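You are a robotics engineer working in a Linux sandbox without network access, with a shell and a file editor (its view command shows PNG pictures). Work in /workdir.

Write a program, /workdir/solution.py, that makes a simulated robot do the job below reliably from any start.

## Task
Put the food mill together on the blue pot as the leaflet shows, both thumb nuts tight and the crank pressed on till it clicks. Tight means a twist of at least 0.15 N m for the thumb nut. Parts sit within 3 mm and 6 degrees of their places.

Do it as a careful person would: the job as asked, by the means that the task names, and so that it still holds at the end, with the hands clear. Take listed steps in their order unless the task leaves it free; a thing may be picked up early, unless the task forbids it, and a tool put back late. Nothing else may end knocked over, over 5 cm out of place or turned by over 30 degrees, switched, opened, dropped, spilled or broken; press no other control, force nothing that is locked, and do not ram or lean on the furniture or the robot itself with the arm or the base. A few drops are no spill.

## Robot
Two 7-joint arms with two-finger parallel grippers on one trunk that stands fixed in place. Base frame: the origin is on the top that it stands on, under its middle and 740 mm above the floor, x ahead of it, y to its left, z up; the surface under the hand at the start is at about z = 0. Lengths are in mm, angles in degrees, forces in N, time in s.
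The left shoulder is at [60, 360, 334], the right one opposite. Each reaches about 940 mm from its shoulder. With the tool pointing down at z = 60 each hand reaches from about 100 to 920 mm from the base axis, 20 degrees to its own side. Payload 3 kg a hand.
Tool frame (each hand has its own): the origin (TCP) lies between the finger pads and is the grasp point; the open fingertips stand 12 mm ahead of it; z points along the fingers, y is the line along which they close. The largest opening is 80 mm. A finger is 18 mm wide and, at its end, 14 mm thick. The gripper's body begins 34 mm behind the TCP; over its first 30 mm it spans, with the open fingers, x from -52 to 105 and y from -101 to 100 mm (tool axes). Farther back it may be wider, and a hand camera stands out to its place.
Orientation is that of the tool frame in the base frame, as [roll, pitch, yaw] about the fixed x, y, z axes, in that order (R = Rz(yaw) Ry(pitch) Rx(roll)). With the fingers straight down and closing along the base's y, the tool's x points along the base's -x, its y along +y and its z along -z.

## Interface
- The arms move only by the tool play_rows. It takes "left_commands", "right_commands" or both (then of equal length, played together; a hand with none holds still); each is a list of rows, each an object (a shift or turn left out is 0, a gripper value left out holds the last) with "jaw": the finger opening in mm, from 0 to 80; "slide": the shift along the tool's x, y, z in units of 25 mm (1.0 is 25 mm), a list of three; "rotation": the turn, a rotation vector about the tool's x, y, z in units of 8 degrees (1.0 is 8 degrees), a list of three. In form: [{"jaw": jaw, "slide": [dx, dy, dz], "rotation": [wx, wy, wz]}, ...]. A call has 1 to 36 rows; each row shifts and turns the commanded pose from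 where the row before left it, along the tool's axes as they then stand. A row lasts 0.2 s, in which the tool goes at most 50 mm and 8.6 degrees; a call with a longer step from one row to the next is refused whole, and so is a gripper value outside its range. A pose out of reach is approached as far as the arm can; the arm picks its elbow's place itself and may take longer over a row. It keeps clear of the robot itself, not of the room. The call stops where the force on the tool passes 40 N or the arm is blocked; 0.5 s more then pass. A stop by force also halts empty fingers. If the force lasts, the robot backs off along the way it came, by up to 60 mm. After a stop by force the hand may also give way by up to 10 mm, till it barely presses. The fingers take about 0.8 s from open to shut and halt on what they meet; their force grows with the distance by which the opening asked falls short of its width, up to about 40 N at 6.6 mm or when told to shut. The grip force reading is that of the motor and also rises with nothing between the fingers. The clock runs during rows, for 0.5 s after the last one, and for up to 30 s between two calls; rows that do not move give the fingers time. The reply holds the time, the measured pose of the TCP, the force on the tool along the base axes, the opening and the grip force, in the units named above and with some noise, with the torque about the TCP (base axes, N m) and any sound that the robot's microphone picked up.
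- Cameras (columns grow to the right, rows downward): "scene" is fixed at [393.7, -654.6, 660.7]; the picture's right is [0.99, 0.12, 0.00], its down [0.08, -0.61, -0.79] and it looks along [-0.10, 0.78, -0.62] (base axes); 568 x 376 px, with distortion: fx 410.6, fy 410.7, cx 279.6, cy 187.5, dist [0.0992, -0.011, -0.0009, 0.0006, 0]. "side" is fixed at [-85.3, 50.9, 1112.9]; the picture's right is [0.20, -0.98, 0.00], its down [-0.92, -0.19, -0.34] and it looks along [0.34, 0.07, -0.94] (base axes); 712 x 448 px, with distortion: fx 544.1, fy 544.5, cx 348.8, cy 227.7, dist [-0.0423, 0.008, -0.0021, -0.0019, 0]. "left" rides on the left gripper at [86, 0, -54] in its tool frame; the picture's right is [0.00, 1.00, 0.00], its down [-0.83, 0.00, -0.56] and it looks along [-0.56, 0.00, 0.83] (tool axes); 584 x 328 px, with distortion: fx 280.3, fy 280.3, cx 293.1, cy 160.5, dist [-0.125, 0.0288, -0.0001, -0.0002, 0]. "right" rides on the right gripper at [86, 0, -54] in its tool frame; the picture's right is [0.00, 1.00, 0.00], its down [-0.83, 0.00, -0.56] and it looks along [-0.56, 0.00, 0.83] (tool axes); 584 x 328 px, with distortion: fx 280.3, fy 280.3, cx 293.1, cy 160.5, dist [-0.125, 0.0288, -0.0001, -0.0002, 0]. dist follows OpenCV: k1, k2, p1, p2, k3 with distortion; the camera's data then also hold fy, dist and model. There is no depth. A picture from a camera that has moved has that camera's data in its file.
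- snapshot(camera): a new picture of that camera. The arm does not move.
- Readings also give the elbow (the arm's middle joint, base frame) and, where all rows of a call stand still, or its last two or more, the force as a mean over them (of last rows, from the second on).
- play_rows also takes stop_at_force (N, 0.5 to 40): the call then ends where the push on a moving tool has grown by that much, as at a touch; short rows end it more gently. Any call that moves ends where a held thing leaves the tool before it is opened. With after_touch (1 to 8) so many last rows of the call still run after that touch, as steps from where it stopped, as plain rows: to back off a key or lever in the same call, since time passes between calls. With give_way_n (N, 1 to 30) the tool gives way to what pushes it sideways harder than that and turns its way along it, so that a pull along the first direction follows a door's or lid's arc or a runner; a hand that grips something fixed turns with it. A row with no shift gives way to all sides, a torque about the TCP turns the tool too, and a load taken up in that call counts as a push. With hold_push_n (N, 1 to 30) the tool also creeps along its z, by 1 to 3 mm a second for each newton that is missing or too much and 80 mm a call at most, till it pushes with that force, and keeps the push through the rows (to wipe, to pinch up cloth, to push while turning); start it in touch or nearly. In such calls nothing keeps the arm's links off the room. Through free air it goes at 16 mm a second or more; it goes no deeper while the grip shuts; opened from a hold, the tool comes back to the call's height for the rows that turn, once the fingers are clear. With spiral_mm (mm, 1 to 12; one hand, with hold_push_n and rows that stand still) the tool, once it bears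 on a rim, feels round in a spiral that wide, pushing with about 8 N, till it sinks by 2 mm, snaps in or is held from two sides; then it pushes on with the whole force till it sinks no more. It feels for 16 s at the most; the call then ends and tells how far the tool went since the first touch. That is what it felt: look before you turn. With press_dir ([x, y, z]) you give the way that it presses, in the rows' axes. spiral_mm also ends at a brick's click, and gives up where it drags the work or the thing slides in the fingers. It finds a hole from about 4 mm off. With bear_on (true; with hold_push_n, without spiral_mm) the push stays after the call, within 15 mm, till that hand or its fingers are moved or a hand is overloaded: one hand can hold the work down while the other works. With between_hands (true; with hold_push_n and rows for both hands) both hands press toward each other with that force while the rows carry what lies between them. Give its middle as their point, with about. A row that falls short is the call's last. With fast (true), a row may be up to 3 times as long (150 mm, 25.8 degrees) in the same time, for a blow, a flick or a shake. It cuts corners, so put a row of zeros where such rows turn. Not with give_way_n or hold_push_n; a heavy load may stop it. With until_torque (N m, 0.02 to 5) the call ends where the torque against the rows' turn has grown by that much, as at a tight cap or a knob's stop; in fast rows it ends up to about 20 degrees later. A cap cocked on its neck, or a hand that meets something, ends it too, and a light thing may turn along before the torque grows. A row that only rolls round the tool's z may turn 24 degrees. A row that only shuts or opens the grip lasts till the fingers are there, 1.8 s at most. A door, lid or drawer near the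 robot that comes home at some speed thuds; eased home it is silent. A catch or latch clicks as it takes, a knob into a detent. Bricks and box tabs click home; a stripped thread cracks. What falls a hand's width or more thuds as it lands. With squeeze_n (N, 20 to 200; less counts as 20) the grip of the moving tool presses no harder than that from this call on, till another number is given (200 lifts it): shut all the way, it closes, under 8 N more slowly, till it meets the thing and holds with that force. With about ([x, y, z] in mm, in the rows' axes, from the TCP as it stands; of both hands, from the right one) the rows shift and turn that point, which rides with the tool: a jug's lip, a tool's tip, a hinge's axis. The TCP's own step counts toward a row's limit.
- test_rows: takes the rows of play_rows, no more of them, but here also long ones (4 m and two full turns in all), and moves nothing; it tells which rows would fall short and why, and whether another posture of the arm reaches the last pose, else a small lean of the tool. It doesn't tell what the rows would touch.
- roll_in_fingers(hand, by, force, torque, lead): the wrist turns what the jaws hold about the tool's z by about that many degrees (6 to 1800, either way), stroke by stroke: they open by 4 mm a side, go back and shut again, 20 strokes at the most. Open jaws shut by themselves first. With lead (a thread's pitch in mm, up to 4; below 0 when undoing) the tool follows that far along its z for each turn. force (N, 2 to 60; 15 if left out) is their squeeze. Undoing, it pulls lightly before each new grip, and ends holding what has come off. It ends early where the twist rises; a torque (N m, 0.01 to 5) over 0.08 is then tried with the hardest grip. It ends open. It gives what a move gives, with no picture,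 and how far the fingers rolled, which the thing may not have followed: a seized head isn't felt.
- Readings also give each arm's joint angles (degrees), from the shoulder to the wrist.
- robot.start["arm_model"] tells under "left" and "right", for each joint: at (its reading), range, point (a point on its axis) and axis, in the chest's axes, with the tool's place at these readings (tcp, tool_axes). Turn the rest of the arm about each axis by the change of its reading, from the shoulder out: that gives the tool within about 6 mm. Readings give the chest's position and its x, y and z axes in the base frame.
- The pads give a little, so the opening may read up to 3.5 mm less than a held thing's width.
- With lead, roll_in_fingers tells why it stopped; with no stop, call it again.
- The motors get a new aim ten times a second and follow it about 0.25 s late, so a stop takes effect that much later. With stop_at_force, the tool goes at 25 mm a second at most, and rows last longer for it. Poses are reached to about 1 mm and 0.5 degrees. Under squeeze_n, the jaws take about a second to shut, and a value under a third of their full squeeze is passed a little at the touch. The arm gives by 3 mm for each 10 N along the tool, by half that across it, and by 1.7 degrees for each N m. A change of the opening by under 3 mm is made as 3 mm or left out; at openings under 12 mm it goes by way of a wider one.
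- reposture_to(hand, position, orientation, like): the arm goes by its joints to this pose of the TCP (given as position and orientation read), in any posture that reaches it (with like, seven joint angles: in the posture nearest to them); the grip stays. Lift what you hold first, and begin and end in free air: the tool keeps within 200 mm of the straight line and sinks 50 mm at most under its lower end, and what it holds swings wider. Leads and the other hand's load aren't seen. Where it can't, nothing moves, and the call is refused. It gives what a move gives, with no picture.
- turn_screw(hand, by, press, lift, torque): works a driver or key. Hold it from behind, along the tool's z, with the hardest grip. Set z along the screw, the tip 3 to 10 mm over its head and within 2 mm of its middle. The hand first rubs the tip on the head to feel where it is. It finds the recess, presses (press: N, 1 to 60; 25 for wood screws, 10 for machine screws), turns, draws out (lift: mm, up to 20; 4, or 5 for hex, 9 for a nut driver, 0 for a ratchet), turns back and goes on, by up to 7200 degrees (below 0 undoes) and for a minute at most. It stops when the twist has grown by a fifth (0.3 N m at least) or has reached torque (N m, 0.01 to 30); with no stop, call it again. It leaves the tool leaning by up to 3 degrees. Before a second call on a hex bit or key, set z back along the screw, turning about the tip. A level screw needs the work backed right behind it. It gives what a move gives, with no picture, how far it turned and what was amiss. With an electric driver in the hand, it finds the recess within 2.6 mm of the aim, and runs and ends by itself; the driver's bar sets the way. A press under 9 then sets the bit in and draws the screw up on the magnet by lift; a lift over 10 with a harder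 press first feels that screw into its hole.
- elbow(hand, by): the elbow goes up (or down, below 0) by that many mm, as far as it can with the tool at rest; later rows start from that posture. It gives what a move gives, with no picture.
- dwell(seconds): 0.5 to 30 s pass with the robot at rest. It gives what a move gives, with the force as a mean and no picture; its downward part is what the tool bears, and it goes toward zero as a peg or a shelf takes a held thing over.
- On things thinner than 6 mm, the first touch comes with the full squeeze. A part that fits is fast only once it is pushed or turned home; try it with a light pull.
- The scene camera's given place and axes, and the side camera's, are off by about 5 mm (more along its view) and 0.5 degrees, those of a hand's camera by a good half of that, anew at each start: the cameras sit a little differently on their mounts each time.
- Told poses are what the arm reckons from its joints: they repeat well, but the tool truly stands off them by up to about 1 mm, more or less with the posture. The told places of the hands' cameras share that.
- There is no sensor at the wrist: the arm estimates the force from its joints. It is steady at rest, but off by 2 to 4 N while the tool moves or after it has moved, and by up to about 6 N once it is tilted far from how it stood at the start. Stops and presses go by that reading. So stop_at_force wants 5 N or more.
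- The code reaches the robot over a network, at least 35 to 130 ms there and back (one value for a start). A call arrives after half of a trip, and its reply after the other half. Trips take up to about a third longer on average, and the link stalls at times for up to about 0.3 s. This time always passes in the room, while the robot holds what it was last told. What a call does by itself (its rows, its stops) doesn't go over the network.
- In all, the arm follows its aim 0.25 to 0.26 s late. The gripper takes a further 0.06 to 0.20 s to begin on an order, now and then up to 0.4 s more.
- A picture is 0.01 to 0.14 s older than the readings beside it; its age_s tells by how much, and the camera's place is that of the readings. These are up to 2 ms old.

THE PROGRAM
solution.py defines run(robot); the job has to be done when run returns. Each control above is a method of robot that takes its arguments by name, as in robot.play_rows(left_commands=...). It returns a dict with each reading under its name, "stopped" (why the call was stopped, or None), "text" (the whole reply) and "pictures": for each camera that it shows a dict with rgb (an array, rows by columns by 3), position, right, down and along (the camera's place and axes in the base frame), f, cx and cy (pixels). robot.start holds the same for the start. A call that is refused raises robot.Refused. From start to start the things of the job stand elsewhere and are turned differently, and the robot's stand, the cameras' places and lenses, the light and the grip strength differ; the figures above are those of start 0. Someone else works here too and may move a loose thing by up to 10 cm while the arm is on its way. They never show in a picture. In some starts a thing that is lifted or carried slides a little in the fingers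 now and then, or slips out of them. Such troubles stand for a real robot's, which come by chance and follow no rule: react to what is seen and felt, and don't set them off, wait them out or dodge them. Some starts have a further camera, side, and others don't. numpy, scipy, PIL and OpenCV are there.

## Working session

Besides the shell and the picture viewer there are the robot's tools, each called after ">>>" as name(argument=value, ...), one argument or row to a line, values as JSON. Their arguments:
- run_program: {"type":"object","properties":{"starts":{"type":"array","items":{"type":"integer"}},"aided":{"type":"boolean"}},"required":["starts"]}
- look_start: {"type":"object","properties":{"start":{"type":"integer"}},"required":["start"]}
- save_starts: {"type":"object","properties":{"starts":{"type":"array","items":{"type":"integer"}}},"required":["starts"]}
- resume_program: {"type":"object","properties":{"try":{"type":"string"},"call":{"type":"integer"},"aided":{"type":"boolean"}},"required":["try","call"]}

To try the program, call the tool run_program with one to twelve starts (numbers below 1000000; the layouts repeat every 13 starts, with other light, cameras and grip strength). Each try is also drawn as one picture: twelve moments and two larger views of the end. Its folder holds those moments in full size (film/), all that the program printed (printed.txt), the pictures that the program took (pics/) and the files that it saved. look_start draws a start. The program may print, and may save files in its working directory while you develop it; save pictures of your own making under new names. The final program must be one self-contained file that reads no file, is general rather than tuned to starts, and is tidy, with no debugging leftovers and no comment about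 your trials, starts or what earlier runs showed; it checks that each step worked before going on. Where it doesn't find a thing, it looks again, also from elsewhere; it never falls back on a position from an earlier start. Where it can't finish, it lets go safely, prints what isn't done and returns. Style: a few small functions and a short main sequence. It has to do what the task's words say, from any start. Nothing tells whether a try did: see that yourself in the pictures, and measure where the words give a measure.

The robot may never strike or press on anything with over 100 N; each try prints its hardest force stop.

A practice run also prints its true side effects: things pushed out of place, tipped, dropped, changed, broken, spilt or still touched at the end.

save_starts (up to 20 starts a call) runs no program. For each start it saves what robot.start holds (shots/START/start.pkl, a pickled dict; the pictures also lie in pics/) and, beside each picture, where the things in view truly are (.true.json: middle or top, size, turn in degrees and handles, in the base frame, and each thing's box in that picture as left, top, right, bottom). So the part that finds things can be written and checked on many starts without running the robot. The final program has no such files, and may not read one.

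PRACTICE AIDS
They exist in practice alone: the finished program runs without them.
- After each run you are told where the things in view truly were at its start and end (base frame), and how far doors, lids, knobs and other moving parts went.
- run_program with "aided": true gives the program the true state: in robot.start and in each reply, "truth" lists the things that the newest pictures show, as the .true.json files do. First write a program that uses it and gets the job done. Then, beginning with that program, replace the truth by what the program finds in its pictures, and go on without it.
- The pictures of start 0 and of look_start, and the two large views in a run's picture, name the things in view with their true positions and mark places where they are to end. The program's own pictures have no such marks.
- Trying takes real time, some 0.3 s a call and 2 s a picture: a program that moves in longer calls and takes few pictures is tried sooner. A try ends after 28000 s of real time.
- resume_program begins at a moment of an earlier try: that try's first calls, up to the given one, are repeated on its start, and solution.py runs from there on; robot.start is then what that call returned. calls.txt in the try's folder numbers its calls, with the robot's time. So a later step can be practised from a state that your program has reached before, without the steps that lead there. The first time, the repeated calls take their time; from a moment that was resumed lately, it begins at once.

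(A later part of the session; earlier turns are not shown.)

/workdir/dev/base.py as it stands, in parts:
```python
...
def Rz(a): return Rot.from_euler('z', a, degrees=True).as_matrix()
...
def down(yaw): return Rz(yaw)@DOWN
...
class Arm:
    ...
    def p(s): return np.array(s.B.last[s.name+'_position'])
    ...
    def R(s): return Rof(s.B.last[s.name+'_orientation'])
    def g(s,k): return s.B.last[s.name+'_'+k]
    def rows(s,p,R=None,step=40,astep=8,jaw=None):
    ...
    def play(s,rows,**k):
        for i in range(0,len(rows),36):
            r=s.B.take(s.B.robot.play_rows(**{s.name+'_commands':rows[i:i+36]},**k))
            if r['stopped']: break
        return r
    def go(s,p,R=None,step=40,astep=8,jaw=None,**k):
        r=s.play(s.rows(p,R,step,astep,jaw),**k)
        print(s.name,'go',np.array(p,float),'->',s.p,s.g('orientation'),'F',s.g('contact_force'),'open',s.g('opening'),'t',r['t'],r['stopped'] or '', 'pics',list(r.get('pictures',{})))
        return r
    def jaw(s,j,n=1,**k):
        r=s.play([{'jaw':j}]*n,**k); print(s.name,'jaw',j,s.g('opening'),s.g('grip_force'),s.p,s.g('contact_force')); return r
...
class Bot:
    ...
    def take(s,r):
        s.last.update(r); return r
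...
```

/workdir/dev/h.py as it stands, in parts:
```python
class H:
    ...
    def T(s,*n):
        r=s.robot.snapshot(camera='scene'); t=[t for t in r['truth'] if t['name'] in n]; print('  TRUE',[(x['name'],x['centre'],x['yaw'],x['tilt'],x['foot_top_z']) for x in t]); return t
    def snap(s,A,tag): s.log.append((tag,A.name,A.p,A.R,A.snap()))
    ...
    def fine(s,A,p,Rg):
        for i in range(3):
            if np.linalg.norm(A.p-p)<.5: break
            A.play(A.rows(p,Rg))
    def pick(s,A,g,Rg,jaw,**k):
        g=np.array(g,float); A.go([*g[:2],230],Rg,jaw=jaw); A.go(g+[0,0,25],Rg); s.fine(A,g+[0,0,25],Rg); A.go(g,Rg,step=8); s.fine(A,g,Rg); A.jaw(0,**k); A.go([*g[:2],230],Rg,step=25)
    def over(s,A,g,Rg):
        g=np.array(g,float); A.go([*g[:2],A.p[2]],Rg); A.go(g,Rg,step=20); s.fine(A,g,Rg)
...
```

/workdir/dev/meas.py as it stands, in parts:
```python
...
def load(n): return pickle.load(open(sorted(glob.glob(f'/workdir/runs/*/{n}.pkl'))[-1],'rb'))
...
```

View /workdir/runs/010_start1/film.png

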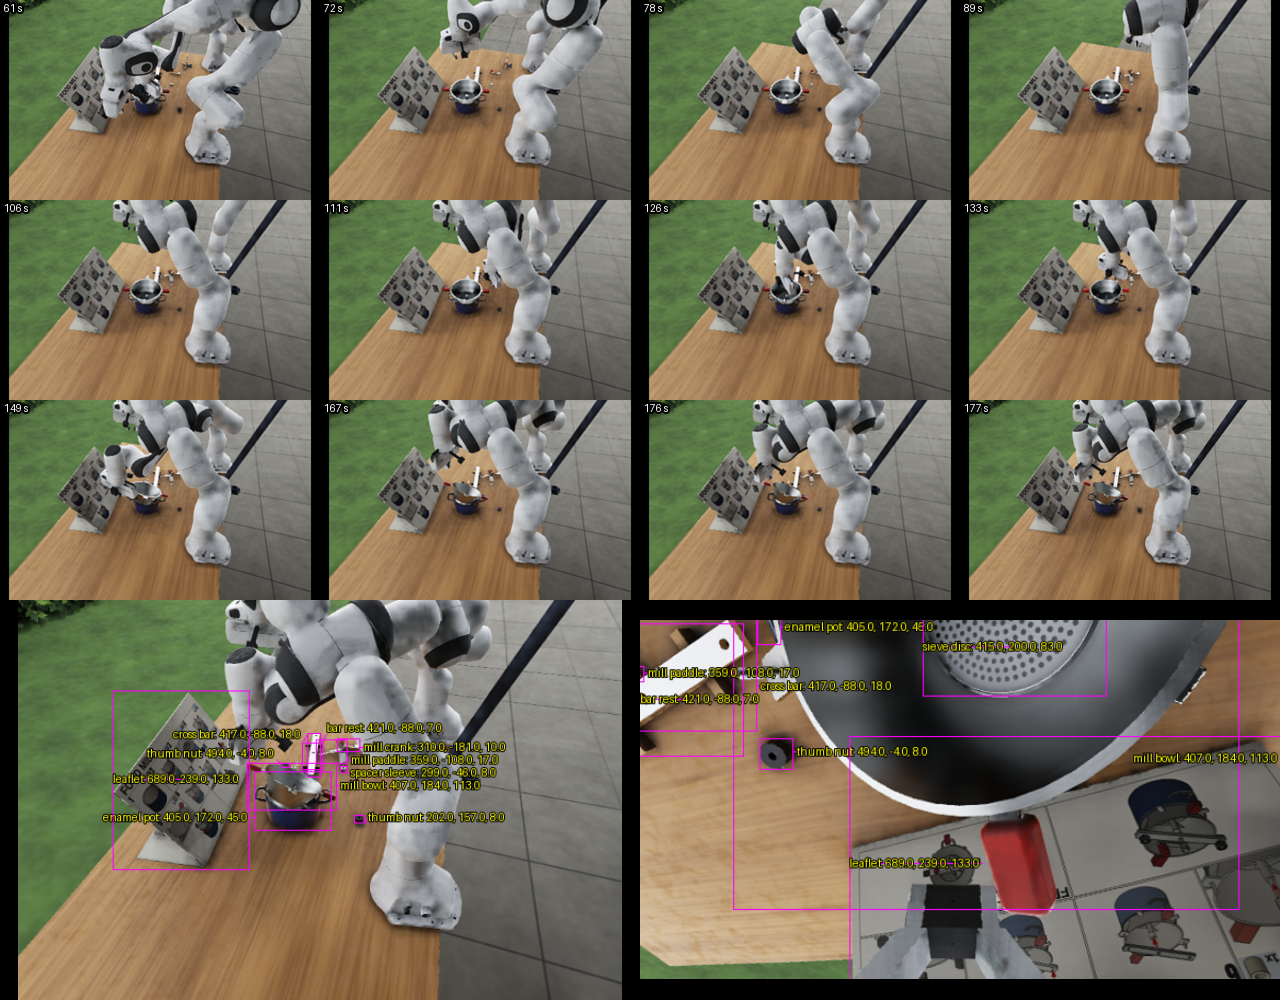

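```bash
cd /workdir; paste runs/009_start1/calls.txt runs/010_start1/calls.txt runs/007_start1/calls.txt | awk 'NR<=10 || (NR>=40 && NR<=100)'; head -30 runs/009_start1/printed.txt | cut -c1-250
```

```text
1 1.3 s play_rows	1 1.3 s play_rows	1 1.3 s play_rows
2 2.1 s play_rows	2 2.1 s play_rows	2 2.1 s play_rows
3 2.9 s play_rows	3 2.9 s play_rows	3 2.9 s play_rows
4 3.7 s play_rows	4 3.7 s play_rows	4 3.7 s play_rows
5 4.7 s play_rows	5 4.7 s play_rows	5 4.7 s play_rows
6 5.7 s play_rows	6 5.7 s play_rows	6 5.7 s play_rows
7 6.5 s play_rows	7 6.5 s play_rows	7 6.5 s play_rows
8 7.3 s play_rows	8 7.3 s play_rows	8 7.3 s play_rows
9 8.2 s play_rows	9 8.2 s play_rows	9 8.2 s play_rows
10 8.9 s play_rows	10 8.9 s play_rows	10 8.9 s play_rows
40 46.6 s play_rows	40 46.6 s play_rows	40 46.6 s play_rows
41 47.8 s play_rows	41 47.8 s play_rows	41 47.8 s play_rows
42 50.0 s play_rows	42 50.0 s play_rows	42 50.0 s play_rows
43 50.1 s snapshot	43 50.1 s snapshot	43 50.1 s snapshot
44 52.3 s play_rows	44 52.3 s play_rows	44 52.3 s play_rows
45 53.7 s play_rows	45 53.7 s play_rows	45 53.7 s play_rows
46 54.5 s play_rows	46 54.5 s play_rows	46 54.5 s play_rows
47 55.3 s play_rows	47 55.3 s play_rows	47 55.3 s play_rows
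48 56.1 s play_rows	48 56.1 s play_rows	48 56.1 s play_rows
49 56.2 s snapshot	49 56.2 s snapshot	49 56.2 s snapshot
50 59.1 s play_rows	50 59.1 s play_rows	50 59.1 s play_rows
51 59.2 s snapshot	51 59.2 s snapshot	51 59.2 s snapshot
52 60.0 s play_rows	52 60.0 s play_rows	52 60.0 s play_rows
53 61.2 s play_rows	53 61.2 s play_rows	53 61.2 s play_rows
54 62.4 s play_rows	54 62.4 s play_rows	54 62.4 s play_rows
55 66.8 s play_rows	55 66.8 s play_rows	55 62.5 s snapshot
56 69.6 s play_rows	56 69.6 s play_rows	56 62.6 s snapshot
57 72.0 s play_rows	57 72.0 s play_rows	57 66.5 s play_rows
58 72.1 s test_rows	58 72.1 s test_rows	58 69.7 s play_rows
59 72.2 s test_rows	59 72.2 s test_rows	59 73.9 s play_rows
60 72.3 s test_rows	60 72.3 s test_rows	60 75.1 s play_rows
61 72.4 s test_rows	61 72.4 s test_rows	61 76.7 s play_rows
62 72.5 s test_rows	62 72.5 s test_rows	62 77.5 s play_rows
63 76.1 s play_rows	63 76.1 s play_rows	63 78.3 s play_rows
64 77.5 s play_rows	64 77.5 s play_rows	64 79.1 s play_rows
65 78.3 s play_rows	65 78.3 s play_rows	65 79.9 s play_rows
66 79.2 s play_rows	66 79.2 s play_rows	66 80.7 s play_rows
67 80.0 s play_rows	67 80.0 s play_rows	67 81.5 s play_rows
68 81.3 s play_rows	68 81.3 s play_rows	68 82.7 s play_rows
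69 82.2 s play_rows	69 82.2 s play_rows	69 84.3 s play_rows
70 83.0 s play_rows	70 83.0 s play_rows	70 84.4 s snapshot
71 83.8 s play_rows	71 83.8 s play_rows	71 84.5 s snapshot
72 85.0 s play_rows	72 85.0 s play_rows	72 87.9 s play_rows
73 86.8 s play_rows	73 86.8 s play_rows	73 89.0 s play_rows
74 86.9 s snapshot	74 86.9 s snapshot	74 89.8 s play_rows
75 87.0 s snapshot	75 87.0 s snapshot	75 90.7 s play_rows
76 87.8 s play_rows	76 87.8 s play_rows	76 91.5 s play_rows
77 91.9 s play_rows	77 89.5 s play_rows	77 91.5 s snapshot
78 93.5 s play_rows	78 91.1 s play_rows	78 91.7 s snapshot
79 94.3 s play_rows	79 91.9 s play_rows	79 96.5 s play_rows
80 95.1 s play_rows	80 92.7 s play_rows	80 96.6 s snapshot
81 95.9 s play_rows	81 93.5 s play_rows	81 96.7 s snapshot
82 96.0 s snapshot	82 93.6 s snapshot	82 97.9 s play_rows
83 96.1 s snapshot	83 93.7 s snapshot	83 99.1 s play_rows
84 99.7 s play_rows	84 97.9 s play_rows	84 99.2 s snapshot
85 99.8 s snapshot	85 98.0 s snapshot	85 99.3 s snapshot
86 100.0 s snapshot	86 98.2 s snapshot	86 101.7 s play_rows
87 101.2 s play_rows	87 99.3 s play_rows	87 104.8 s play_rows
88 102.2 s play_rows	88 100.3 s play_rows	88 106.4 s play_rows
89 102.2 s snapshot	89 100.4 s snapshot	89 107.2 s play_rows
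90 102.4 s snapshot	90 100.6 s snapshot	90 108.6 s play_rows
91 104.7 s play_rows	91 102.8 s play_rows	91 109.5 s play_rows
92 108.3 s play_rows	92 105.5 s play_rows	92 110.2 s play_rows
93 111.8 s play_rows	93 108.3 s play_rows	93 111.0 s play_rows
94 113.4 s play_rows	94 110.0 s play_rows	94 112.2 s play_rows
95 114.8 s play_rows	95 111.4 s play_rows	95 114.7 s play_rows
96 115.6 s play_rows	96 112.9 s play_rows	96 114.8 s snapshot
97 116.8 s play_rows	97 113.7 s play_rows	97 116.5 s play_rows
98 117.6 s play_rows	98 114.5 s play_rows	98 117.6 s play_rows
99 118.6 s play_rows	99 115.7 s play_rows	99 118.4 s play_rows
100 121.0 s play_rows	100 118.1 s play_rows	100 118.5 s snapshot
right go [ 500. -400.  350.] -> [ 499.2 -398.9  351.4] [-180.0, 0.3, 179.8] F [1.1, 0.7, 0.8] open 29.8 t 66.8  pics []
right go [ 300. -750.  400.] -> [ 298.6 -750.9  401.4] [179.9, 0.2, 120.0] F [0.0, 0.6, -0.1] open 29.8 t 69.6  pics []
[-30.3, -20.3, -25.1, 127.8, -8.9, 70.7, 8.8]
left go [450. 100. 300.] -> [450.2  99.1 300.5] [-180.0, -0.3, 120.0] F [-1.7, 0.4, 0.9] open 45.1 t 72.0  pics []
[-27.4, -21.5, 58.3, 135.2, 21.3, 58.6, -42.6]
TEST -158 every row is in reach
TEST -120 every row is in reach
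TEST -90 left hand would fall short: row 1, 2 (row 1: the arm would meet the other arm; short by 49.0 mm and 3.0 degrees; no clear posture reaches the last pos
TEST -30 every row is in reach
TEST 22 left hand would fall short: row 1, 2 (row 1: the arm would meet the other arm; short by 36.0 mm and 7.0 degrees; no clear posture reaches the last pos
left go [ 240.4 -285.6  230. ] -> [ 241.  -285.3  230.5] [179.8, 0.0, 22.0] F [-1.2, -0.5, 0.1] open 34.9 t 76.1  pics []
left go [ 240.4 -285.6  107. ] -> [ 240.2 -286.5  106.8] [179.8, 0.0, 22.0] F [-0.6, -1.1, 1.4] open 34.9 t 77.5  pics []
left go [ 240.4 -285.6   82. ] -> [ 240.8 -284.8   82.2] [179.8, 0.0, 22.0] F [-0.6, -1.6, 2.6] open 34.9 t 81.3  pics []
left jaw 0 8.0 40.8 [ 240.6 -285.9   81.9] [-2.0, -1.3, 1.0]
left go [ 240.4 -285.6  230. ] -> [ 240.4 -285.3  230.5] [179.9, 0.0, 22.0] F [-0.2, 0.8, -2.0] open 8.0 t 86.8  pics []
  TRUE [('mill paddle', [244.0, -285.0, 201.0], 62.0, 0, [149.0, 254.0])]
[27.9, 43.0, 58.8, 94.4, -39.7, 65.9, -61.0]
left go [ 240.4 -285.6  260. ] -> [ 241.2 -285.7  259.7] [179.9, 0.0, 22.0] F [-0.8, -1.9, -1.1] open 8.0 t 87.8  pics []
left go [405.5 168.  259.7] -> [406.4 167.2 260.9] [179.7, -0.2, 149.9] F [-2.3, -2.6, 0.2] open 8.0 t 91.9  pics []
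left go [405.5 168.  175. ] -> [405.5 167.2 176.1] [-179.9, 0.1, 149.9] F [-1.6, -2.4, 1.9] open 8.0 t 93.5  pics []
  TRUE [('mill paddle', [402.0, 170.0, 145.0], -171.0, 0, [93.0, 197.0])]
[-29.8, -19.0, 63.2, 155.3, 28.9, 37.0, -21.8]
left go [405.5 168.  140. ] -> [405.1 167.9 149.8] [179.7, -0.3, 150.0] F [-1.1, -0.9, 3.2] open 8.0 t 99.7 stopped in row 15 (left hand): the force on the tool changed by as much as was asked; the commanded pose now lies on the row's line, as far al
  TRUE [('sieve disc', [404.0, 168.0, 73.0], -74.0, 0, [63.0, 82.0]), ('mill paddle', [402.0, 170.0, 120.0], -171.0, 1, [67.0, 172.0])]
left jaw 30 30.1 0.0 [405.  167.9 149.8] [-1.1, -1.1, 2.8]
left go [405.5 168.  220. ] -> [405.1 167.5 220.7] [179.8, -0.1, 150.0] F [-0.6, -0.1, 1.2] open 30.1 t 102.2  pics []
  TRUE [('mill paddle', [402.0, 170.0, 120.0], -171.0, 0, [67.0, 172.0])]
left go [400. 450. 350.] -> [399.4 450.7 349.4] [-179.9, 0.3, 179.9] F [-0.1, -1.2, -0.1] open 30.1 t 104.7  pics []
right go [ 500. -400.  350.] -> [ 499.4 -401.9  349.7] [179.9, -0.1, 179.9] F [1.1, 0.5, 0.0] open 29.8 t 108.3  pics []
right go [298.5 -46.3 230. ] -> [298.2 -46.6 229.7] [180.0, 0.1, -139.8] F [0.2, 0.0, 0.4] open 34.9 t 111.8  pics []
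```

```bash
cd /workdir; cat dev/e5.py; head -40 runs/007_start1/printed.txt | cut -c1-200; python3 - <<'EOF'
import pickle
s=pickle.load(open('/workdir/shots/1/start.pkl','rb'))
print(list(s)); print(s['text'])
import json; print(json.dumps(s['arm_model'],default=lambda x:x.tolist()))
EOF
```

```text
def run(robot):
    B=Bot(robot); L,R=B.L,B.R
    log=[]
    def T(*n):
        r=robot.snapshot(camera='scene'); t=[t for t in r['truth'] if t['name'] in n]; print('  TRUE',[(x['name'],x['centre'],x['yaw'],x['tilt'],x['foot_top_z']) for x in t]); return t
    def snap(A,tag): log.append((tag,A.name,A.p,A.R,A.snap()))
    def extra(r): print('  >>',[l for l in r['text'].split('\n') if not l.startswith(('left','right','chest','t:'))], r.get('left_mean force'), r.get('right_mean force'))
    def fine(A,p,Rg):
        for i in range(3):
            if np.linalg.norm(A.p-p)<.5: break
            A.play(A.rows(p,Rg))
    def pick(A,g,Rg,jaw,**k):
        g=np.array(g,float); A.go([*g[:2],220],Rg,jaw=jaw); A.go(g+[0,0,25],Rg); fine(A,g+[0,0,25],Rg); A.go(g,Rg,step=8); fine(A,g,Rg); A.jaw(0,**k); A.go([*g[:2],220],Rg,step=25)
    def over(A,g,Rg):
        g=np.array(g,float); A.go([*g[:2],A.p[2]],Rg); A.go(g,Rg,step=20); fine(A,g,Rg)
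    C=np.array([405,168,0.]); py=-77
    L.go([400,450,300],down(0))
    pick(R,[158,-6.6,26],down(60),35); snap(R,'disc')
    over(R,C+[0,0,140],down(60)); snap(R,'disc')
    r=R.go(C+[0,0,90],down(60),step=4,stop_at_force=6); T('sieve disc','mill bowl')
    R.go(R.p+[0,0,2]); R.jaw(30); R.go(C+[0,0,220]); T('sieve disc','mill bowl'); snap(R,'disc')
    R.go([450,-450,350],down(0))
    ax=np.array([244,-284,0])+Rz(62)@(Rz(-38)@[418.03-422,0,0])
    L.go([450,100,300],down(-60))
    pick(L,ax+[0,0,82],down(-60),35); snap(L,'paddle'); T('mill paddle')
    over(L,C+[0,0,175],down(-30)); snap(L,'paddle'); T('mill paddle')
    r=L.go(C+[0,0,135],down(-30),step=2,stop_at_force=6); T('mill paddle','sieve disc'); snap(L,'paddle')
    L.jaw(30); L.go(C+[0,0,220]); T('mill paddle'); snap(L,'paddle')
    L.go([400,450,300],down(0))
    pick(R,[298.5,-46.3,15],down(40),35); snap(R,'spacer')
    over(R,C+[0,0,190],down(40)); snap(R,'spacer')
    r=R.go(C+[0,0,140],down(40),step=3,stop_at_force=6); snap(R,'spacer')
    R.jaw(30); R.go(C+[0,0,220]); T('spacer sleeve','mill paddle'); snap(R,'spacer')
    pick(R,[415.8,-89,27],down(100.5),45); snap(R,'bar'); T('cross bar')
    over(R,C+[0,0,185],down(103)); snap(R,'bar'); T('cross bar')
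    r=R.go(C+[0,0,135],down(103),step=3,stop_at_force=6); snap(R,'bar'); T('cross bar')
    R.jaw(45); R.go(C+[0,0,220]); T('cross bar','mill paddle'); snap(R,'bar')
    pick(R,[493.8,-4.3,15],down(40),45); snap(R,'nut')
    S=C+Rz(py)@[98,0,0]
    over(R,S+[0,0,176],down(13)); snap(R,'nut')
    r=R.go(S+[0,0,155],down(13),step=2,stop_at_force=6); snap(R,'nut'); T('thumb nut')
    pickle.dump(log,open('e5.pkl','wb'))
left go [400. 450. 300.] -> [400.8 449.4 301.1] [179.9, 0.1, 179.6] F [-0.6, -3.1, -0.6] open 45.1 t 39.7  pics []
right go [158.   -6.6 220. ] -> [157.8  -6.6 219.7] [-179.8, 0.2, -120.1] F [0.1, 0.3, -0.5] open 35.5 t 42.8  pics []
right go [158.   -6.6  51. ] -> [157.2  -6.4  52.1] [179.8, -0.2, -120.3] F [0.1, 0.7, -0.2] open 35.5 t 44.4  pics []
right go [158.   -6.6  26. ] -> [158.2  -6.5  26.2] [-179.9, 0.1, -119.7] F [-0.5, 0.0, -0.5] open 35.5 t 46.6  pics []
right jaw 0 16.6 41.4 [158.2  -6.6  26.1] [-0.5, 0.2, 0.3]
right go [158.   -6.6 220. ] -> [157.1  -7.1 219.9] [-180.0, 0.1, -120.2] F [-0.4, 0.5, -0.4] open 16.6 t 50.0  pics []
right go [405.  168.  219.9] -> [405.1 168.5 219.5] [-179.9, 0.0, -120.1] F [-0.8, 0.4, -0.6] open 16.6 t 52.3  pics []
right go [405. 168. 140.] -> [405.5 168.  140.3] [-179.9, 0.1, -120.1] F [1.2, 0.7, -1.6] open 16.6 t 53.7  pics []
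right go [405. 168.  90.] -> [404.9 167.7 101.3] [-180.0, 0.0, -119.9] F [-0.6, 0.2, -0.3] open 16.6 t 59.1 stopped in row 12 (right hand): the force on the tool passed its limit at 40 N (the readings
  TRUE [('mill bowl', [406.0, 168.0, 108.0], -77.0, 0, [60.0, 155.0]), ('sieve disc', [404.0, 168.0, 85.0], -74.0, 0, [75.0, 95.0])]
right go [404.9 167.7 103.3] -> [404.7 167.6 102.8] [179.9, 0.0, -119.9] F [-0.3, 0.7, -0.9] open 16.6 t 60.0  pics []
right jaw 30 29.8 0.1 [404.7 167.6 102.9] [-0.4, 0.7, -0.3]
right go [405. 168. 220.] -> [404.2 168.1 220.2] [179.9, 0.0, -119.8] F [0.5, 1.5, 0.1] open 29.8 t 62.4  pics []
  TRUE [('mill bowl', [406.0, 168.0, 108.0], -77.0, 0, [60.0, 155.0]), ('sieve disc', [405.0, 168.0, 73.0], -74.0, 0, [63.0, 82.0])]
right go [ 450. -450.  350.] -> [ 447.2 -451.   351. ] [-179.8, 0.2, 179.6] F [0.2, 0.9, 0.1] open 29.8 t 66.5  pics []
left go [450. 100. 300.] -> [450.1 101.3 299.2] [-179.9, 0.0, 120.1] F [-1.3, -0.1, 0.9] open 45.1 t 69.7  pics []
left go [ 240.4 -285.6  220. ] -> [ 240.6 -286.2  220.8] [180.0, -0.1, 120.1] F [-2.2, -1.0, -0.3] open 34.9 t 73.9  pics []
left go [ 240.4 -285.6  107. ] -> [ 240.1 -286.3  118.3] [-180.0, -0.1, 120.0] F [-0.5, -1.5, 0.7] open 34.9 t 75.1  pics []
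left go [ 240.4 -285.6   82. ] -> [ 240.7 -286.1  117.1] [-179.9, -0.1, 120.1] F [-1.1, -2.1, -0.2] open 34.9 t 79.1  pics []
left jaw 0 0.0 32.2 [ 240.7 -286.1  117. ] [-0.9, -2.1, -0.2]
left go [ 240.4 -285.6  220. ] -> [ 239.7 -285.6  220.4] [179.8, 0.3, 119.7] F [-2.4, -1.5, -0.5] open 0.0 t 84.3  pics []
  TRUE [('mill paddle', [244.0, -284.0, 52.0], 62.0, 0, [0.0, 105.0])]
left go [405.  168.  220.4] -> [403.5 168.2 221.1] [179.9, -0.1, 149.9] F [-1.2, -2.0, 0.9] open 0.0 t 87.9  pics []
left go [405. 168. 175.] -> [406.  167.4 175. ] [179.8, -0.1, 149.9] F [-1.2, -1.7, 3.4] open 0.0 t 89.0  pics []
  TRUE [('mill paddle', [244.0, -284.0, 52.0], 62.0, 0, [0.0, 105.0])]
left go [405. 168. 135.] -> [404.9 168.2 135.6] [-179.8, 0.2, 149.9] F [-2.5, -1.5, 2.6] open 0.0 t 96.5  pics []
  TRUE [('sieve disc', [405.0, 168.0, 73.0], -74.0, 0, [63.0, 82.0]), ('mill paddle', [244.0, -284.0, 52.0], 62.0, 0, [0.0, 105.0])]
left jaw 30 30.1 0.0 [405.  168.3 135.7] [-2.4, -1.5, 2.4]
left go [405. 168. 220.] -> [404.6 167.8 219.1] [-179.8, 0.3, 149.9] F [-0.9, -0.2, 1.2] open 30.1 t 99.1  pics []
  TRUE [('mill paddle', [244.0, -284.0, 52.0], 62.0, 0, [0.0, 105.0])]
left go [400. 450. 300.] -> [399.6 450.4 301.4] [179.7, 0.0, 180.0] F [-0.3, -2.3, 0.8] open 30.1 t 101.7  pics []
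right go [298.5 -46.3 220. ] -> [297.6 -46.9 219.2] [-180.0, 0.0, -140.0] F [-0.2, 0.2, 0.0] open 34.9 t 104.8  pics []
right go [298.5 -46.3  40. ] -> [298.5 -46.   40.7] [-180.0, 0.0, -140.0] F [-0.4, 0.9, 0.3] open 34.9 t 106.4  pics []
right go [298.5 -46.3  15. ] -> [299.2 -46.8  14.7] [179.9, 0.0, -140.1] F [0.5, -0.6, 0.0] open 34.9 t 108.6  pics []
right jaw 0 17.0 41.0 [298.6 -45.9  15.4] [0.3, 0.3, -0.7]
right go [298.5 -46.3 220. ] -> [298.4 -46.3 219.6] [-180.0, 0.1, -140.2] F [0.0, -0.4, 0.3] open 17.0 t 114.7  pics []
right go [405.  168.  219.6] -> [404.9 167.9 218.7] [-179.9, 0.1, -140.2] F [-0.3, 0.6, -0.1] open 17.0 t 116.5  pics []
right go [405. 168. 190.] -> [404.7 167.9 190.9] [-179.9, 0.2, -139.7] F [1.1, 0.7, 0.0] open 17.0 t 117.6  pics []
right go [405. 168. 140.] -> [405.2 168.4 140.4] [180.0, -0.1, -139.9] F [-0.1, 1.2, -0.7] open 17.0 t 122.5  pics []
right jaw 30 30.1 0.2 [404.9 168.5 140.4] [-0.1, 1.3, -0.5]
['stopped', 'text', 't', 'left_position', 'left_orientation', 'left_contact_force', 'left_ft_torque', 'left_opening', 'left_grip_force', 'left_joint angles', 'left_elbow', 'right_position', 'right_orientation', 'right_contact_force', 'right_ft_torque', 'right_opening', 'right_grip_force', 'right_joint angles', 'right_elbow', 'chest position', 'chest axes', 'pictures', 'arm_model']
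t: 0.0
left_position: [472.6, 315.3, 276.9]
left_orientation: [-179.9, 0.0, -179.9]
left_contact_force: [0.0, 0.0, 0.0]
left_ft_torque: [0.0, 0.0, 0.0]
left_opening: 80.0
left_grip_force: 0.0
left_joint angles: [3.9, -18.9, 2.2, 147.6, 1.0, 51.2, 5.5]
left_elbow: [35.1, 358.1, 659.9]
right_position: [506.5, -187.4, 344.5]
right_orientation: [180.0, 0.0, 180.0]
right_contact_force: [0.0, 0.0, 0.0]
right_ft_torque: [0.0, 0.0, 0.0]
right_opening: 80.0
right_grip_force: 0.1
right_joint angles: [14.7, -12.4, 6.1, 130.5, 1.5, 61.8, 20.0]
right_elbow: [70.1, -348.0, 660.0]
chest position: [0.1, -0.1, 334.0]
chest axes: [[1.0, 0.0, 0.0], [0.0, 1.0, 0.0], [0.0, 0.0, 1.0]]
{"left": {"at": [3.91, -18.94, 2.24, 147.65, 1.01, 51.23, 5.47], "range": [[-164.0, 164.0], [-99.0, 99.0], [-164.0, 164.0], [6.0, 174.0], [-164.0, 164.0], [-33.0, 179.0], [-209.0, 119.0]], "point": [[60.0, 360.0, 0.0], [60.0, 360.0, 0.0], [-42.3, 367.0, 298.9], [35.2, 358.5, 325.7], [384.7, 323.8, 149.9], [384.7, 323.8, 149.9], [472.4, 315.4, 43.0]], "axis": [[0.0, 0.0, -1.0], [0.0682, 0.9977, 0.0], [0.3239, -0.0221, -0.9458], [0.105, 0.9944, 0.0127], [-0.7768, 0.074, 0.6254], [0.094, 0.9956, -0.0011], [-0.0008, 0.0012, 1.0]], "slides": [false, false, false, false, false, false, false], "tcp": [472.5, 315.3, -57.0], "tool_axes": [[-1.0, -0.0013, -0.0008], [-0.0013, 1.0, -0.0012], [0.0008, -0.0012, -1.0]]}, "right": {"at": [14.69, -12.37, 6.1, 130.5, 1.52, 61.78, 19.98], "range": [[-164.0, 164.0], [-99.0, 99.0], [-164.0, 164.0], [6.0, 174.0], [-164.0, 164.0], [-33.0, 179.0], [-209.0, 119.0]], "point": [[60.0, -360.0, 0.0], [60.0, -360.0, 0.0], [-5.5, -377.2, 308.7], [69.8, -348.4, 326.3], [423.8, -217.6, 217.6], [423.8, -217.6, 217.6], [506.6, -187.5, 110.6]], "axis": [[0.0, 0.0, 1.0], [-0.2537, 0.9673, 0.0], [-0.2072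, -0.0543, 0.9768], [-0.3526, 0.9355, -0.0228], [0.8285, 0.3008, -0.4724], [-0.341, 0.9401, 0.0006], [0.0002, 0.0007, -1.0]], "slides": [false, false, false, false, false, false, false], "tcp": [506.6, -187.4, 10.6], "tool_axes": [[-1.0, 0.0007, -0.0002], [0.0007, 1.0, 0.0007], [0.0002, 0.0007, -1.0]]}}
```

```bash
cd /workdir; cat dev/e4.py | head -30; cat > dev/e7.py <<'EOF'
def run(robot):
    h=H(robot); B=h.B; L,R=B.L,B.R; T,snap,pick,over=h.T,h.snap,h.pick,h.over
    C=np.array([405.5,168,0.]); py=-77
    R.go([500,-400,350],down(0))
    bw=np.array([305,513,0.])
    Rg=down(21+90)  # camera outward for handle at -y
    pick(L,bw+Rz(21)@[0,-106,66],down(21+90),45)
    over(L,C+Rz(103)@[0,-106,190],down(103+90-360)) if 0 else None
    L.go([*(C+Rz(py)@[0,-106,0])[:2],230],down(py+90)); T('mill bowl')
    over(L,C+Rz(py)@[0,-106,150],down(py+90))
    L.go(C+Rz(py)@[0,-106,118],down(py+90),step=3,stop_at_force=6); L.jaw(45); L.go([*L.p[:2],260]); T('mill bowl')
    L.go([400,450,350],down(0))
    pick(R,[158,-6.6,26],down(60),35)
    over(R,C+[0,0,140],down(60)); R.go(C+[0,0,104],down(60),step=5); R.jaw(30); R.go(C+[0,0,220]); T('sieve disc','mill bowl')
    ax=np.array([244,-284,0])+Rz(62)@(Rz(-38)@[418.03-422,0,0])
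    R.go([500,-400,350],down(0)); R.go([300,-750,400],down(-60))
    L.go([450,100,300],down(-60))
    pick(L,ax+[0,0,82],down(-158),35)
    L.go([*ax[:2],260])
    over(L,C+[0,0,175],down(-30)); T('mill paddle')
    r=L.go(C+[0,0,140],down(-30),step=2,stop_at_force=6); T('mill paddle','sieve disc')
    L.jaw(30); L.go(C+[0,0,220]); T('mill paddle')
    L.go([400,450,350],down(0)); R.go([500,-400,350],down(0))
    pick(R,[298.5,-46.3,15],down(40),35)
    over(R,C+[0,0,190],down(40))
    r=R.go(C+[0,0,144],down(40),step=3,stop_at_force=6)
    R.jaw(30); R.go(C+[0,0,220]); T('spacer sleeve','mill paddle')
    pick(R,[415.8,-89,27],down(100.5),45)
    over(R,C+[0,0,185],down(103)); T('cross bar')
    r=R.go(C+[0,0,140],down(103),step=3,stop_at_force=6); T('cross bar')
    R.jaw(45); R.go(C+[0,0,220]); T('cross bar','mill paddle')
    pick(R,[493.8,-4.3,13],down(110),45)
    S=C+Rz(py)@[98,0,0]
    over(R,S+[0,0,176],down(13)); snap(R,'nut')
    r=R.go(S+[0,0,155],down(13),step=2,stop_at_force=6); snap(R,'nut'); T('thumb nut')
    for i in range(3):
        r=B.take(robot.roll_in_fingers(hand='right',by=1800,force=15,torque=0.3,lead=1.0))
        print(r['text']); T('thumb nut','mill bowl','enamel pot','cross bar')
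        snap(R,'nut')
        if r['stopped']: break
    pickle.dump(h.log,open('e7.pkl','wb'))
EOF
cat dev/base.py dev/h.py dev/e7.py > solution.py
```

```text
def run(robot):
    B=Bot(robot); L,R=B.L,B.R
    log=[]
    def T(n):
        r=robot.snapshot(camera='scene'); t=[t for t in r['truth'] if t['name']==n]; print('TRUE',[(x['name'],x['centre'],x['yaw'],x['tilt'],x['foot_top_z']) for x in t]); return t
    def snap(A,tag): log.append((tag,A.name,A.p,A.R,A.snap()))
    for i in range(4): L.go([400,400,300],down(20))
    for i in range(2): L.play([{'slide':[0,0,0]}]*2); print(L.p,L.g('orientation'))
    for i in range(3): L.go([400,402,300],down(20))
    for i in range(2): L.go([400,402.5,300],down(20))
    c=np.array([305,513,0.]); yaw=21
    d=Rz(yaw-90)@[1,0,0]   # handle direction
    g=c+d*106+[0,0,66]; Rg=down(yaw-90+180)
    L.go(g+[0,0,80],Rg,jaw=45); L.go(g+[0,0,80],Rg); L.go(g,Rg,step=15); L.go(g,Rg)
    r=L.jaw(0); print(r['text']); snap(L,'held')
    L.go(g+[0,0,30],Rg,step=8); r=B.take(robot.dwell(seconds=1)); print(L.g('contact_force'),L.g('ft_torque')); T('mill bowl'); snap(L,'lift')
    L.go(g+[0,0,130],Rg,step=15); T('mill bowl')
    pc=np.array([405,168,0.]); py=-77
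    d=Rz(py-90)@[1,0,0]; g2=pc+d*106+[0,0,66+54]; R2=down(py-90+180)
    L.go(g2+[0,0,76],R2,step=20,astep=6); L.go(g2+[0,0,76],R2); T('mill bowl'); snap(L,'over'); print(L.g('joint angles'))
    L.go(g2+[0,0,15],R2,step=10); T('mill bowl')
    r=L.go(g2+[0,0,-10],R2,step=2,stop_at_force=6); print(r['text']); T('mill bowl'); snap(L,'set')
    L.jaw(45); L.go(L.p+[0,0,100]); T('mill bowl'); T('enamel pot'); snap(L,'done')
    pickle.dump(log,open('e4.pkl','wb'))
```

```bash
cd /workdir; sed -i '/if 0 else None/d' dev/e7.py; cat dev/base.py dev/h.py dev/e7.py > solution.py
```

```text
(no output)
```

>>> run_program(
  starts=[1],
  aided=true,
)

```text
start 1: the program ran to its end; ended at 332 s after 128 calls; force stops 0; side effects: none; picture: runs/011_start1/film.png
truly, at the start (base frame, mm): enamel pot middle [405.0, 168.0, 45.0], turned -77.0 degrees; mill bowl middle [305.0, 513.0, 48.0], turned 21.0 degrees; sieve disc middle [158.0, -7.0, 10.0], turned -74.0 degrees; mill paddle middle [244.0, -284.0, 52.0], turned 62.0 degrees; spacer sleeve middle [299.0, -46.0, 8.0], turned -23.0 degrees; cross bar middle [416.0, -89.0, 18.0], turned -79.0 degrees; thumb nut middle [202.0, 157.0, 8.0], turned -1.0 degrees; thumb nut middle [494.0, -4.0, 8.0], turned 20.0 degrees; mill crank middle [304.0, -183.0, 10.0], turned 0.0 degrees; leaflet middle [689.0, 239.0, 133.0], turned -83.0 degrees; bar rest middle [416.0, -89.0, 7.0], turned -79.0 degrees
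truly, at the end (base frame, mm): enamel pot middle [405.0, 168.0, 45.0], turned -77.0 degrees; mill bowl middle [408.0, 168.0, 108.0], turned -82.0 degrees; sieve disc middle [407.0, 168.0, 73.0], turned -79.0 degrees; mill paddle middle [405.0, 170.0, 120.0], turned -175.0 degrees; spacer sleeve middle [407.0, 168.0, 126.0], turned -31.0 degrees; cross bar middle [407.0, 167.0, 139.0], turned -81.0 degrees; thumb nut middle [202.0, 157.0, 8.0], turned -1.0 degrees; thumb nut middle [422.0, 71.0, 151.0], turned -97.0 degrees; mill crank middle [304.0, -183.0, 10.0], turned 0.0 degrees; bar rest middle [416.0, -89.0, 7.0], turned -79.0 degrees; leaflet middle [689.0, 239.0, 133.0], turned -83.0 degrees
0, 0, [60.0, 155.0]), ('cross bar', [405.0, 166.0, 139.0], -77.0, 0, [135.0, 143.0]), ('thumb nut', [202.0, 157.0, 8.0], -1.0, 0, [0.0, 16.0]), ('thumb nut', [427.0, 72.0, 154.0], 45.0, 0, [146.0, 162.0])]
t: 293.6
left_position: [399.9, 449.7, 349.8]
left_orientation: [179.9, 0.0, 179.9]
left_contact_force: [-0.2, -1.2, 0.1]
left_mean force: [-0.37, -1.23, 0.12]
left_ft_torque: [0.23, -0.08, 0.04]
left_opening: 30.1
left_grip_force: 0.0
left_joint angles: [-42.2, -39.9, 24.2, 149.8, 16.4, 68.4, -29.4]
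left_elbow: [-25.0, 237.0, 625.0]
right_position: [425.7, 70.5, 158.0]
right_orientation: [179.3, 0.1, 132.5]
right_contact_force: [1.2, 0.0, -0.2]
right_mean force: [1.24, 0.23, -0.15]
right_ft_torque: [-0.03, 0.21, 0.14]
right_opening: 40.3
right_grip_force: 0.2
right_joint angles: [42.1, 16.9, 7.5, 124.7, -3.8, 37.9, 99.8]
right_elbow: [179.1, -237.9, 612.8]
chest position: [0.1, -0.1, 334.0]
chest axes: [[1.0, 0.0, 0.0], [0.0, 1.0, 0.0], [0.0, 0.0, 1.0]]
fingers rolled: 900.0
strokes: 6
  TRUE [('enamel pot', [405.0, 168.0, 45.0], -77.0, 0, [0.0, 90.0]), ('mill bowl', [405.0, 166.0, 108.0], -78.0, 0, [60.0, 155.0]), ('cross bar', [405.0, 166.0, 139.0], -78.0, 0, [135.0, 143.0]), ('thumb nut', [202.0, 157.0, 8.0], -1.0, 0, [0.0, 16.0]), ('thumb nut', [425.0, 71.0, 152.0], -133.0, 0, [144.0, 160.0])]
t: 331.4
left_position: [399.8, 449.7, 349.8]
left_orientation: [179.9, 0.0, 179.9]
left_contact_force: [-0.4, -1.2, 0.3]
left_mean force: [-0.45, -1.23, 0.15]
left_ft_torque: [0.24, -0.11, 0.04]
left_opening: 30.1
left_grip_force: 0.0
left_joint angles: [-42.2, -39.9, 24.2, 149.8, 16.3, 68.4, -29.4]
left_elbow: [-25.1, 238.0, 625.0]
right_position: [424.9, 71.4, 156.7]
right_orientation: [180.0, 0.3, -169.1]
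right_contact_force: [0.8, 0.9, -0.7]
right_mean force: [0.94, 1.05, -0.71]
right_ft_torque: [-0.11, 0.01, 0.04]
right_opening: 39.4
right_grip_force: 0.1
right_joint angles: [34.4, 17.8, 15.4, 124.1, -7.7, 38.7, 44.2]
right_elbow: [190.1, -245.0, 611.1]
chest position: [0.1, -0.1, 334.0]
chest axes: [[1.0, 0.0, 0.0], [0.0, 1.0, 0.0], [0.0, 0.0, 1.0]]
fingers rolled: 326.0
strokes: 4
stopped: the twist at the wrist rose to the torque asked for
  TRUE [('enamel pot', [405.0, 168.0, 45.0], -77.0, 0, [0.0, 90.0]), ('mill bowl', [408.0, 168.0, 108.0], -82.0, 0, [60.0, 155.0]), ('cross bar', [407.0, 167.0, 139.0], -81.0, 0, [135.0, 143.0]), ('thumb nut', [202.0, 157.0, 8.0], -1.0, 0, [0.0, 16.0]), ('thumb nut', [422.0, 71.0, 151.0], -97.0, 0, [143.0, 159.0])]
```

```bash
cd /workdir; grep -n -A40 'stop' runs/011_start1/printed.txt | tail -100 | cut -c1-260 | head -60; tail -12 runs/011_start1/calls.txt
```

```text
21-right go [405.5 168.  230.3] -> [406.  168.9 231.3] [-179.9, 0.3, -120.1] F [0.9, 1.2, -0.9] open 16.6 t 47.1  pics []
22-right go [405.5 168.  140. ] -> [405.  167.2 139.7] [-179.9, 0.1, -120.0] F [0.3, 0.1, -1.0] open 16.6 t 48.7  pics []
23-right go [405.5 168.  104. ] -> [405.  167.2 103.4] [-179.9, 0.0, -120.0] F [0.8, 1.3, -0.2] open 16.6 t 53.3  pics []
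24-right jaw 30 29.8 0.0 [405.  167.2 103.5] [1.0, 1.1, 0.3]
25-right go [405.5 168.  220. ] -> [405.9 167.7 219.8] [-179.9, 0.1, -120.0] F [0.7, -0.4, 0.0] open 29.8 t 55.7  pics []
26-  TRUE [('mill bowl', [405.0, 167.0, 108.0], -77.0, 0, [60.0, 155.0]), ('sieve disc', [405.0, 167.0, 73.0], -74.0, 0, [63.0, 82.0])]
27-right go [ 500. -400.  350.] -> [ 501.5 -398.5  350.7] [-179.9, 0.1, -179.7] F [-0.5, 0.6, 0.3] open 29.8 t 60.2  pics []
28-right go [ 300. -750.  400.] -> [ 298.2 -749.8  400.5] [-179.9, -0.2, 119.9] F [0.3, 0.5, -0.6] open 29.8 t 63.1  pics []
29-left go [450. 100. 300.] -> [450.  100.6 299.3] [-179.9, 0.0, 120.1] F [-0.7, -0.1, 0.9] open 45.1 t 66.2  pics []
30-left go [ 240.4 -285.6  230. ] -> [ 239.6 -285.2  227.7] [-179.8, -0.2, 21.9] F [-1.7, -0.7, 0.6] open 34.9 t 69.5  pics []
31-left go [ 240.4 -285.6  107. ] -> [ 241.  -286.8  107.9] [-180.0, -0.2, 22.0] F [-1.0, -0.4, 1.2] open 34.9 t 71.6  pics []
32-left go [ 240.4 -285.6   82. ] -> [ 240.5 -285.4   81. ] [180.0, -0.1, 22.0] F [-2.1, -1.5, 2.0] open 34.9 t 73.8  pics []
33-left jaw 0 8.0 41.2 [ 240.4 -285.5   82.2] [-2.8, -1.8, 0.2]
34-left go [ 240.4 -285.6  230. ] -> [ 240.4 -285.4  230.5] [179.9, 0.4, 22.0] F [-0.5, -2.5, -1.4] open 8.0 t 78.4  pics []
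35-left go [ 240.4 -285.6  260. ] -> [ 240.4 -285.8  259.2] [179.9, 0.4, 22.1] F [-0.3, -0.6, -1.0] open 8.0 t 79.2  pics []
36-left go [405.5 168.  259.2] -> [406.6 167.9 261.3] [179.8, -0.1, 150.0] F [-1.0, -2.6, -1.1] open 8.0 t 83.0  pics []
37-left go [405.5 168.  175. ] -> [405.7 166.9 175.2] [-179.9, 0.2, 150.0] F [-0.4, -0.6, -0.3] open 8.0 t 84.6  pics []
38-  TRUE [('mill paddle', [401.0, 170.0, 145.0], -170.0, 0, [92.0, 197.0])]
39:left go [405.5 168.  140. ] -> [405.3 167.9 149.7] [-179.9, -0.1, 149.9] F [-0.6, -1.4, 3.3] open 8.0 t 90.0 stopped in row 15 (left hand): the force on the tool changed by as much as was asked; the commanded pose now lies on the row's line, as far along as
40-  TRUE [('sieve disc', [404.0, 168.0, 73.0], -74.0, 0, [63.0, 82.0]), ('mill paddle', [401.0, 170.0, 120.0], -171.0, 0, [67.0, 172.0])]
41-left jaw 30 30.1 0.0 [405.3 167.8 149.6] [-0.6, -1.6, 2.7]
42-left go [405.5 168.  220. ] -> [406.  168.3 220.7] [-179.9, 0.1, 149.9] F [-1.6, 0.2, 0.3] open 30.1 t 92.4  pics []
43-  TRUE [('mill paddle', [401.0, 170.0, 120.0], -171.0, 0, [67.0, 172.0])]
44-left go [400. 450. 350.] -> [399.8 449.5 350.2] [-180.0, 0.0, 179.9] F [-2.3, -1.8, 0.5] open 30.1 t 94.8  pics []
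45-right go [ 500. -400.  350.] -> [ 499.8 -402.   351.2] [-179.9, -0.1, 179.8] F [-0.4, 0.6, 0.0] open 29.8 t 98.4  pics []
46-right go [298.5 -46.3 230. ] -> [297.8 -45.4 230.3] [179.9, 0.2, -139.9] F [0.3, 0.0, -0.8] open 34.9 t 101.9  pics []
47-right go [298.5 -46.3  40. ] -> [298.4 -46.2  39.5] [180.0, 0.1, -140.0] F [0.0, 0.6, 0.0] open 34.9 t 103.5  pics []
48-right go [298.5 -46.3  15. ] -> [298.8 -46.6  14.6] [179.9, 0.1, -140.0] F [0.9, 0.1, -1.0] open 34.9 t 107.3  pics []
49-right jaw 0 17.0 40.8 [298.7 -45.9  15.1] [0.8, 0.7, -0.1]
50-right go [298.5 -46.3 230. ] -> [296.9 -45.2 231.1] [-179.9, 0.0, -140.0] F [0.3, 0.7, 0.1] open 17.0 t 113.3  pics []
51-right go [405.5 168.  231.1] -> [407.2 167.2 230.1] [-179.9, -0.1, -140.0] F [0.0, 0.6, 0.2] open 17.0 t 115.1  pics []
52-right go [405.5 168.  190. ] -> [404.5 168.4 189.6] [-179.9, 0.0, -140.0] F [-0.5, -0.7, 0.2] open 17.0 t 116.3  pics []
53-right go [405.5 168.  144. ] -> [405.  167.7 143.5] [-179.9, -0.1, -140.0] F [0.0, 1.5, -0.2] open 17.0 t 122.7  pics []
54-right jaw 30 29.8 0.0 [405.1 167.6 143.7] [0.0, 1.6, -0.1]
55-right go [405.5 168.  220. ] -> [405.1 168.2 220.2] [-179.9, 0.0, -140.0] F [0.5, 0.2, -1.0] open 29.8 t 124.9  pics []
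56-  TRUE [('mill paddle', [401.0, 170.0, 120.0], -171.0, 0, [67.0, 172.0]), ('spacer sleeve', [404.0, 168.0, 126.0], -27.0, 0, [118.0, 134.0])]
57-right go [415.8 -89.  230. ] -> [415.5 -89.8 229.8] [179.9, 0.2, -79.4] F [0.1, 1.2, -0.6] open 44.8 t 127.2  pics []
58-right go [415.8 -89.   52. ] -> [415.4 -88.3  51.7] [179.8, 0.0, -79.5] F [0.9, 0.5, 0.7] open 44.8 t 128.8  pics []
59-right go [415.8 -89.   27. ] -> [415.4 -89.   27.6] [-179.7, 0.1, -79.6] F [0.4, 0.3, 0.6] open 44.8 t 131.8  pics []
60-right jaw 0 23.7 40.8 [415.7 -89.2  26.9] [1.1, 0.8, 0.1]
61-right go [415.8 -89.  230. ] -> [415.3 -89.2 230.6] [179.7, 0.3, -79.7] F [0.3, 0.7, -1.4] open 23.7 t 137.8  pics []
62-right go [405.5 168.  230.6] -> [405.4 168.  229.4] [-179.8, -0.2, -76.9] F [-0.8, 1.3, -2.0] open 23.7 t 139.8  pics []
63-right go [405.5 168.  185. ] -> [405.7 167.7 184.5] [-179.9, -0.1, -76.9] F [0.2, 0.9, -1.1] open 23.7 t 141.1  pics []
64-  TRUE [('cross bar', [405.0, 168.0, 177.0], -77.0, 1, [172.0, 182.0])]
65:right go [405.5 168.  140. ] -> [406.1 167.7 172.6] [180.0, -0.2, -76.8] F [0.7, 0.5, -0.2] open 23.7 t 145.6 stopped in row 7 (right hand): the force on the tool changed by as much as was asked; the commanded pose now lies on the row's line, as far along a
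66-  TRUE [('cross bar', [406.0, 168.0, 164.0], -77.0, 0, [160.0, 168.0])]
67-right jaw 45 44.8 0.1 [406.1 167.6 172.6] [0.6, 0.3, -0.6]
68-right go [405.5 168.  220. ] -> [404.8 168.  219.7] [180.0, -0.2, -76.7] F [0.7, 0.9, -0.5] open 44.8 t 147.9  pics []
69-  TRUE [('mill paddle', [401.0, 169.0, 120.0], -171.0, 1, [67.0, 173.0]), ('cross bar', [405.0, 166.0, 139.0], -77.0, 0, [135.0, 143.0])]
70-right go [493.8  -4.3 230. ] -> [493.5  -3.1 229.7] [-180.0, 0.2, -70.0] F [0.3, 0.1, -2.0] open 44.8 t 150.4  pics []
71-right go [493.8  -4.3  38. ] -> [493.9  -5.   37.9] [179.9, 0.2, -70.0] F [0.7, 1.3, -0.2] open 44.8 t 152.0  pics []
72-right go [493.8  -4.3  13. ] -> [494.2  -4.3  13.3] [180.0, 0.2, -70.0] F [0.1, 0.3, -0.2] open 44.8 t 156.6  pics []
73-right jaw 0 25.0 41.1 [494.1  -4.3  13.2] [0.3, 0.6, -0.2]
74-right go [493.8  -4.3 230. ] -> [492.8  -4.  229.7] [180.0, 0.2, -70.0] F [-0.2, 0.5, -1.1] open 25.0 t 160.2  pics []
75-right go [427.5  72.5 229.7] -> [428.2  73.  229.4] [-179.8, 0.0, -166.9] F [0.2, -0.6, -0.9] open 25.0 t 163.5  pics []
76-right go [427.5  72.5 176. ] -> [428.5  72.4 176.3] [-179.8, 0.1, -166.9] F [0.2, -0.5, 0.0] open 25.0 t 164.7  pics []
77:right go [427.5  72.5 155. ] -> [426.9  72.  162.2] [179.8, 0.0, -167.0] F [0.2, 0.5, 1.2] open 25.0 t 169.5 stopped in row 9 (right hand): the force on the tool changed by as much as was asked; the commanded pose now lies on the row's line, as far along as
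78-  TRUE [('thumb nut', [202.0, 157.0, 8.0], -1.0, 0, [0.0, 16.0]), ('thumb nut', [426.0, 72.0, 157.0], -77.0, 0, [149.0, 165.0])]
79-t: 230.9
80-left_position: [399.8, 449.7, 349.8]
117 169.5 s play_rows
118 169.6 s snapshot
119 169.7 s snapshot
120 230.9 s roll_in_fingers
121 231.2 s snapshot
122 231.4 s snapshot
123 293.6 s roll_in_fingers
124 293.7 s snapshot
125 293.8 s snapshot
126 331.4 s roll_in_fingers
127 331.4 s snapshot
128 331.6 s snapshot
```

```bash
cd /workdir; cat > dev/e8.py <<'EOF'
def run(robot):
    h=H(robot); B=h.B; L,R=B.L,B.R; T,snap,pick,over=h.T,h.snap,h.pick,h.over
    T('thumb nut','mill bowl','enamel pot','cross bar')
    print({k:v for k,v in robot.start.items() if 'allow' in k})
    p=R.p.copy(); p[:2]=427,71.5
    def roll(a,step=24,dz=0,**k):
        n=int(np.ceil(abs(a)/step))
        return R.play([{'rotation':[0,0,a/n/8],'slide':[0,0,dz/n/25]}]*n+[{}]*2,**k)
    def st(tag,r): print(tag,R.p,R.g('orientation'),'j7',R.g('joint angles')[6],'op',R.g('opening'),'F',r.get('right_mean force'),'T',R.g('ft_torque'),r['t'],r['stopped'] or '')
    first=True
    for i in range(14):
        if not first:
            R.play([{'jaw':36}]); R.play(R.rows(p,down(130),astep=8)); h.fine(R,p,down(130))
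            r=R.play([{'jaw':0}],squeeze_n=20); st('grip',r)
        a=60 if first else 180
        first=False
        r=roll(a,dz=a/360,until_torque=0.1); st('roll',r); p[2]-=a/360
        if i%3==0: T('thumb nut','mill bowl')
        if r['stopped']: break
    T('thumb nut','mill bowl')
    for i in range(14):
        r=roll(2); st('fine',r); 
        if i%2: T('thumb nut','mill bowl')
EOF
cat dev/base.py dev/h.py dev/e8.py > solution.py
```

```text
(no output)
```

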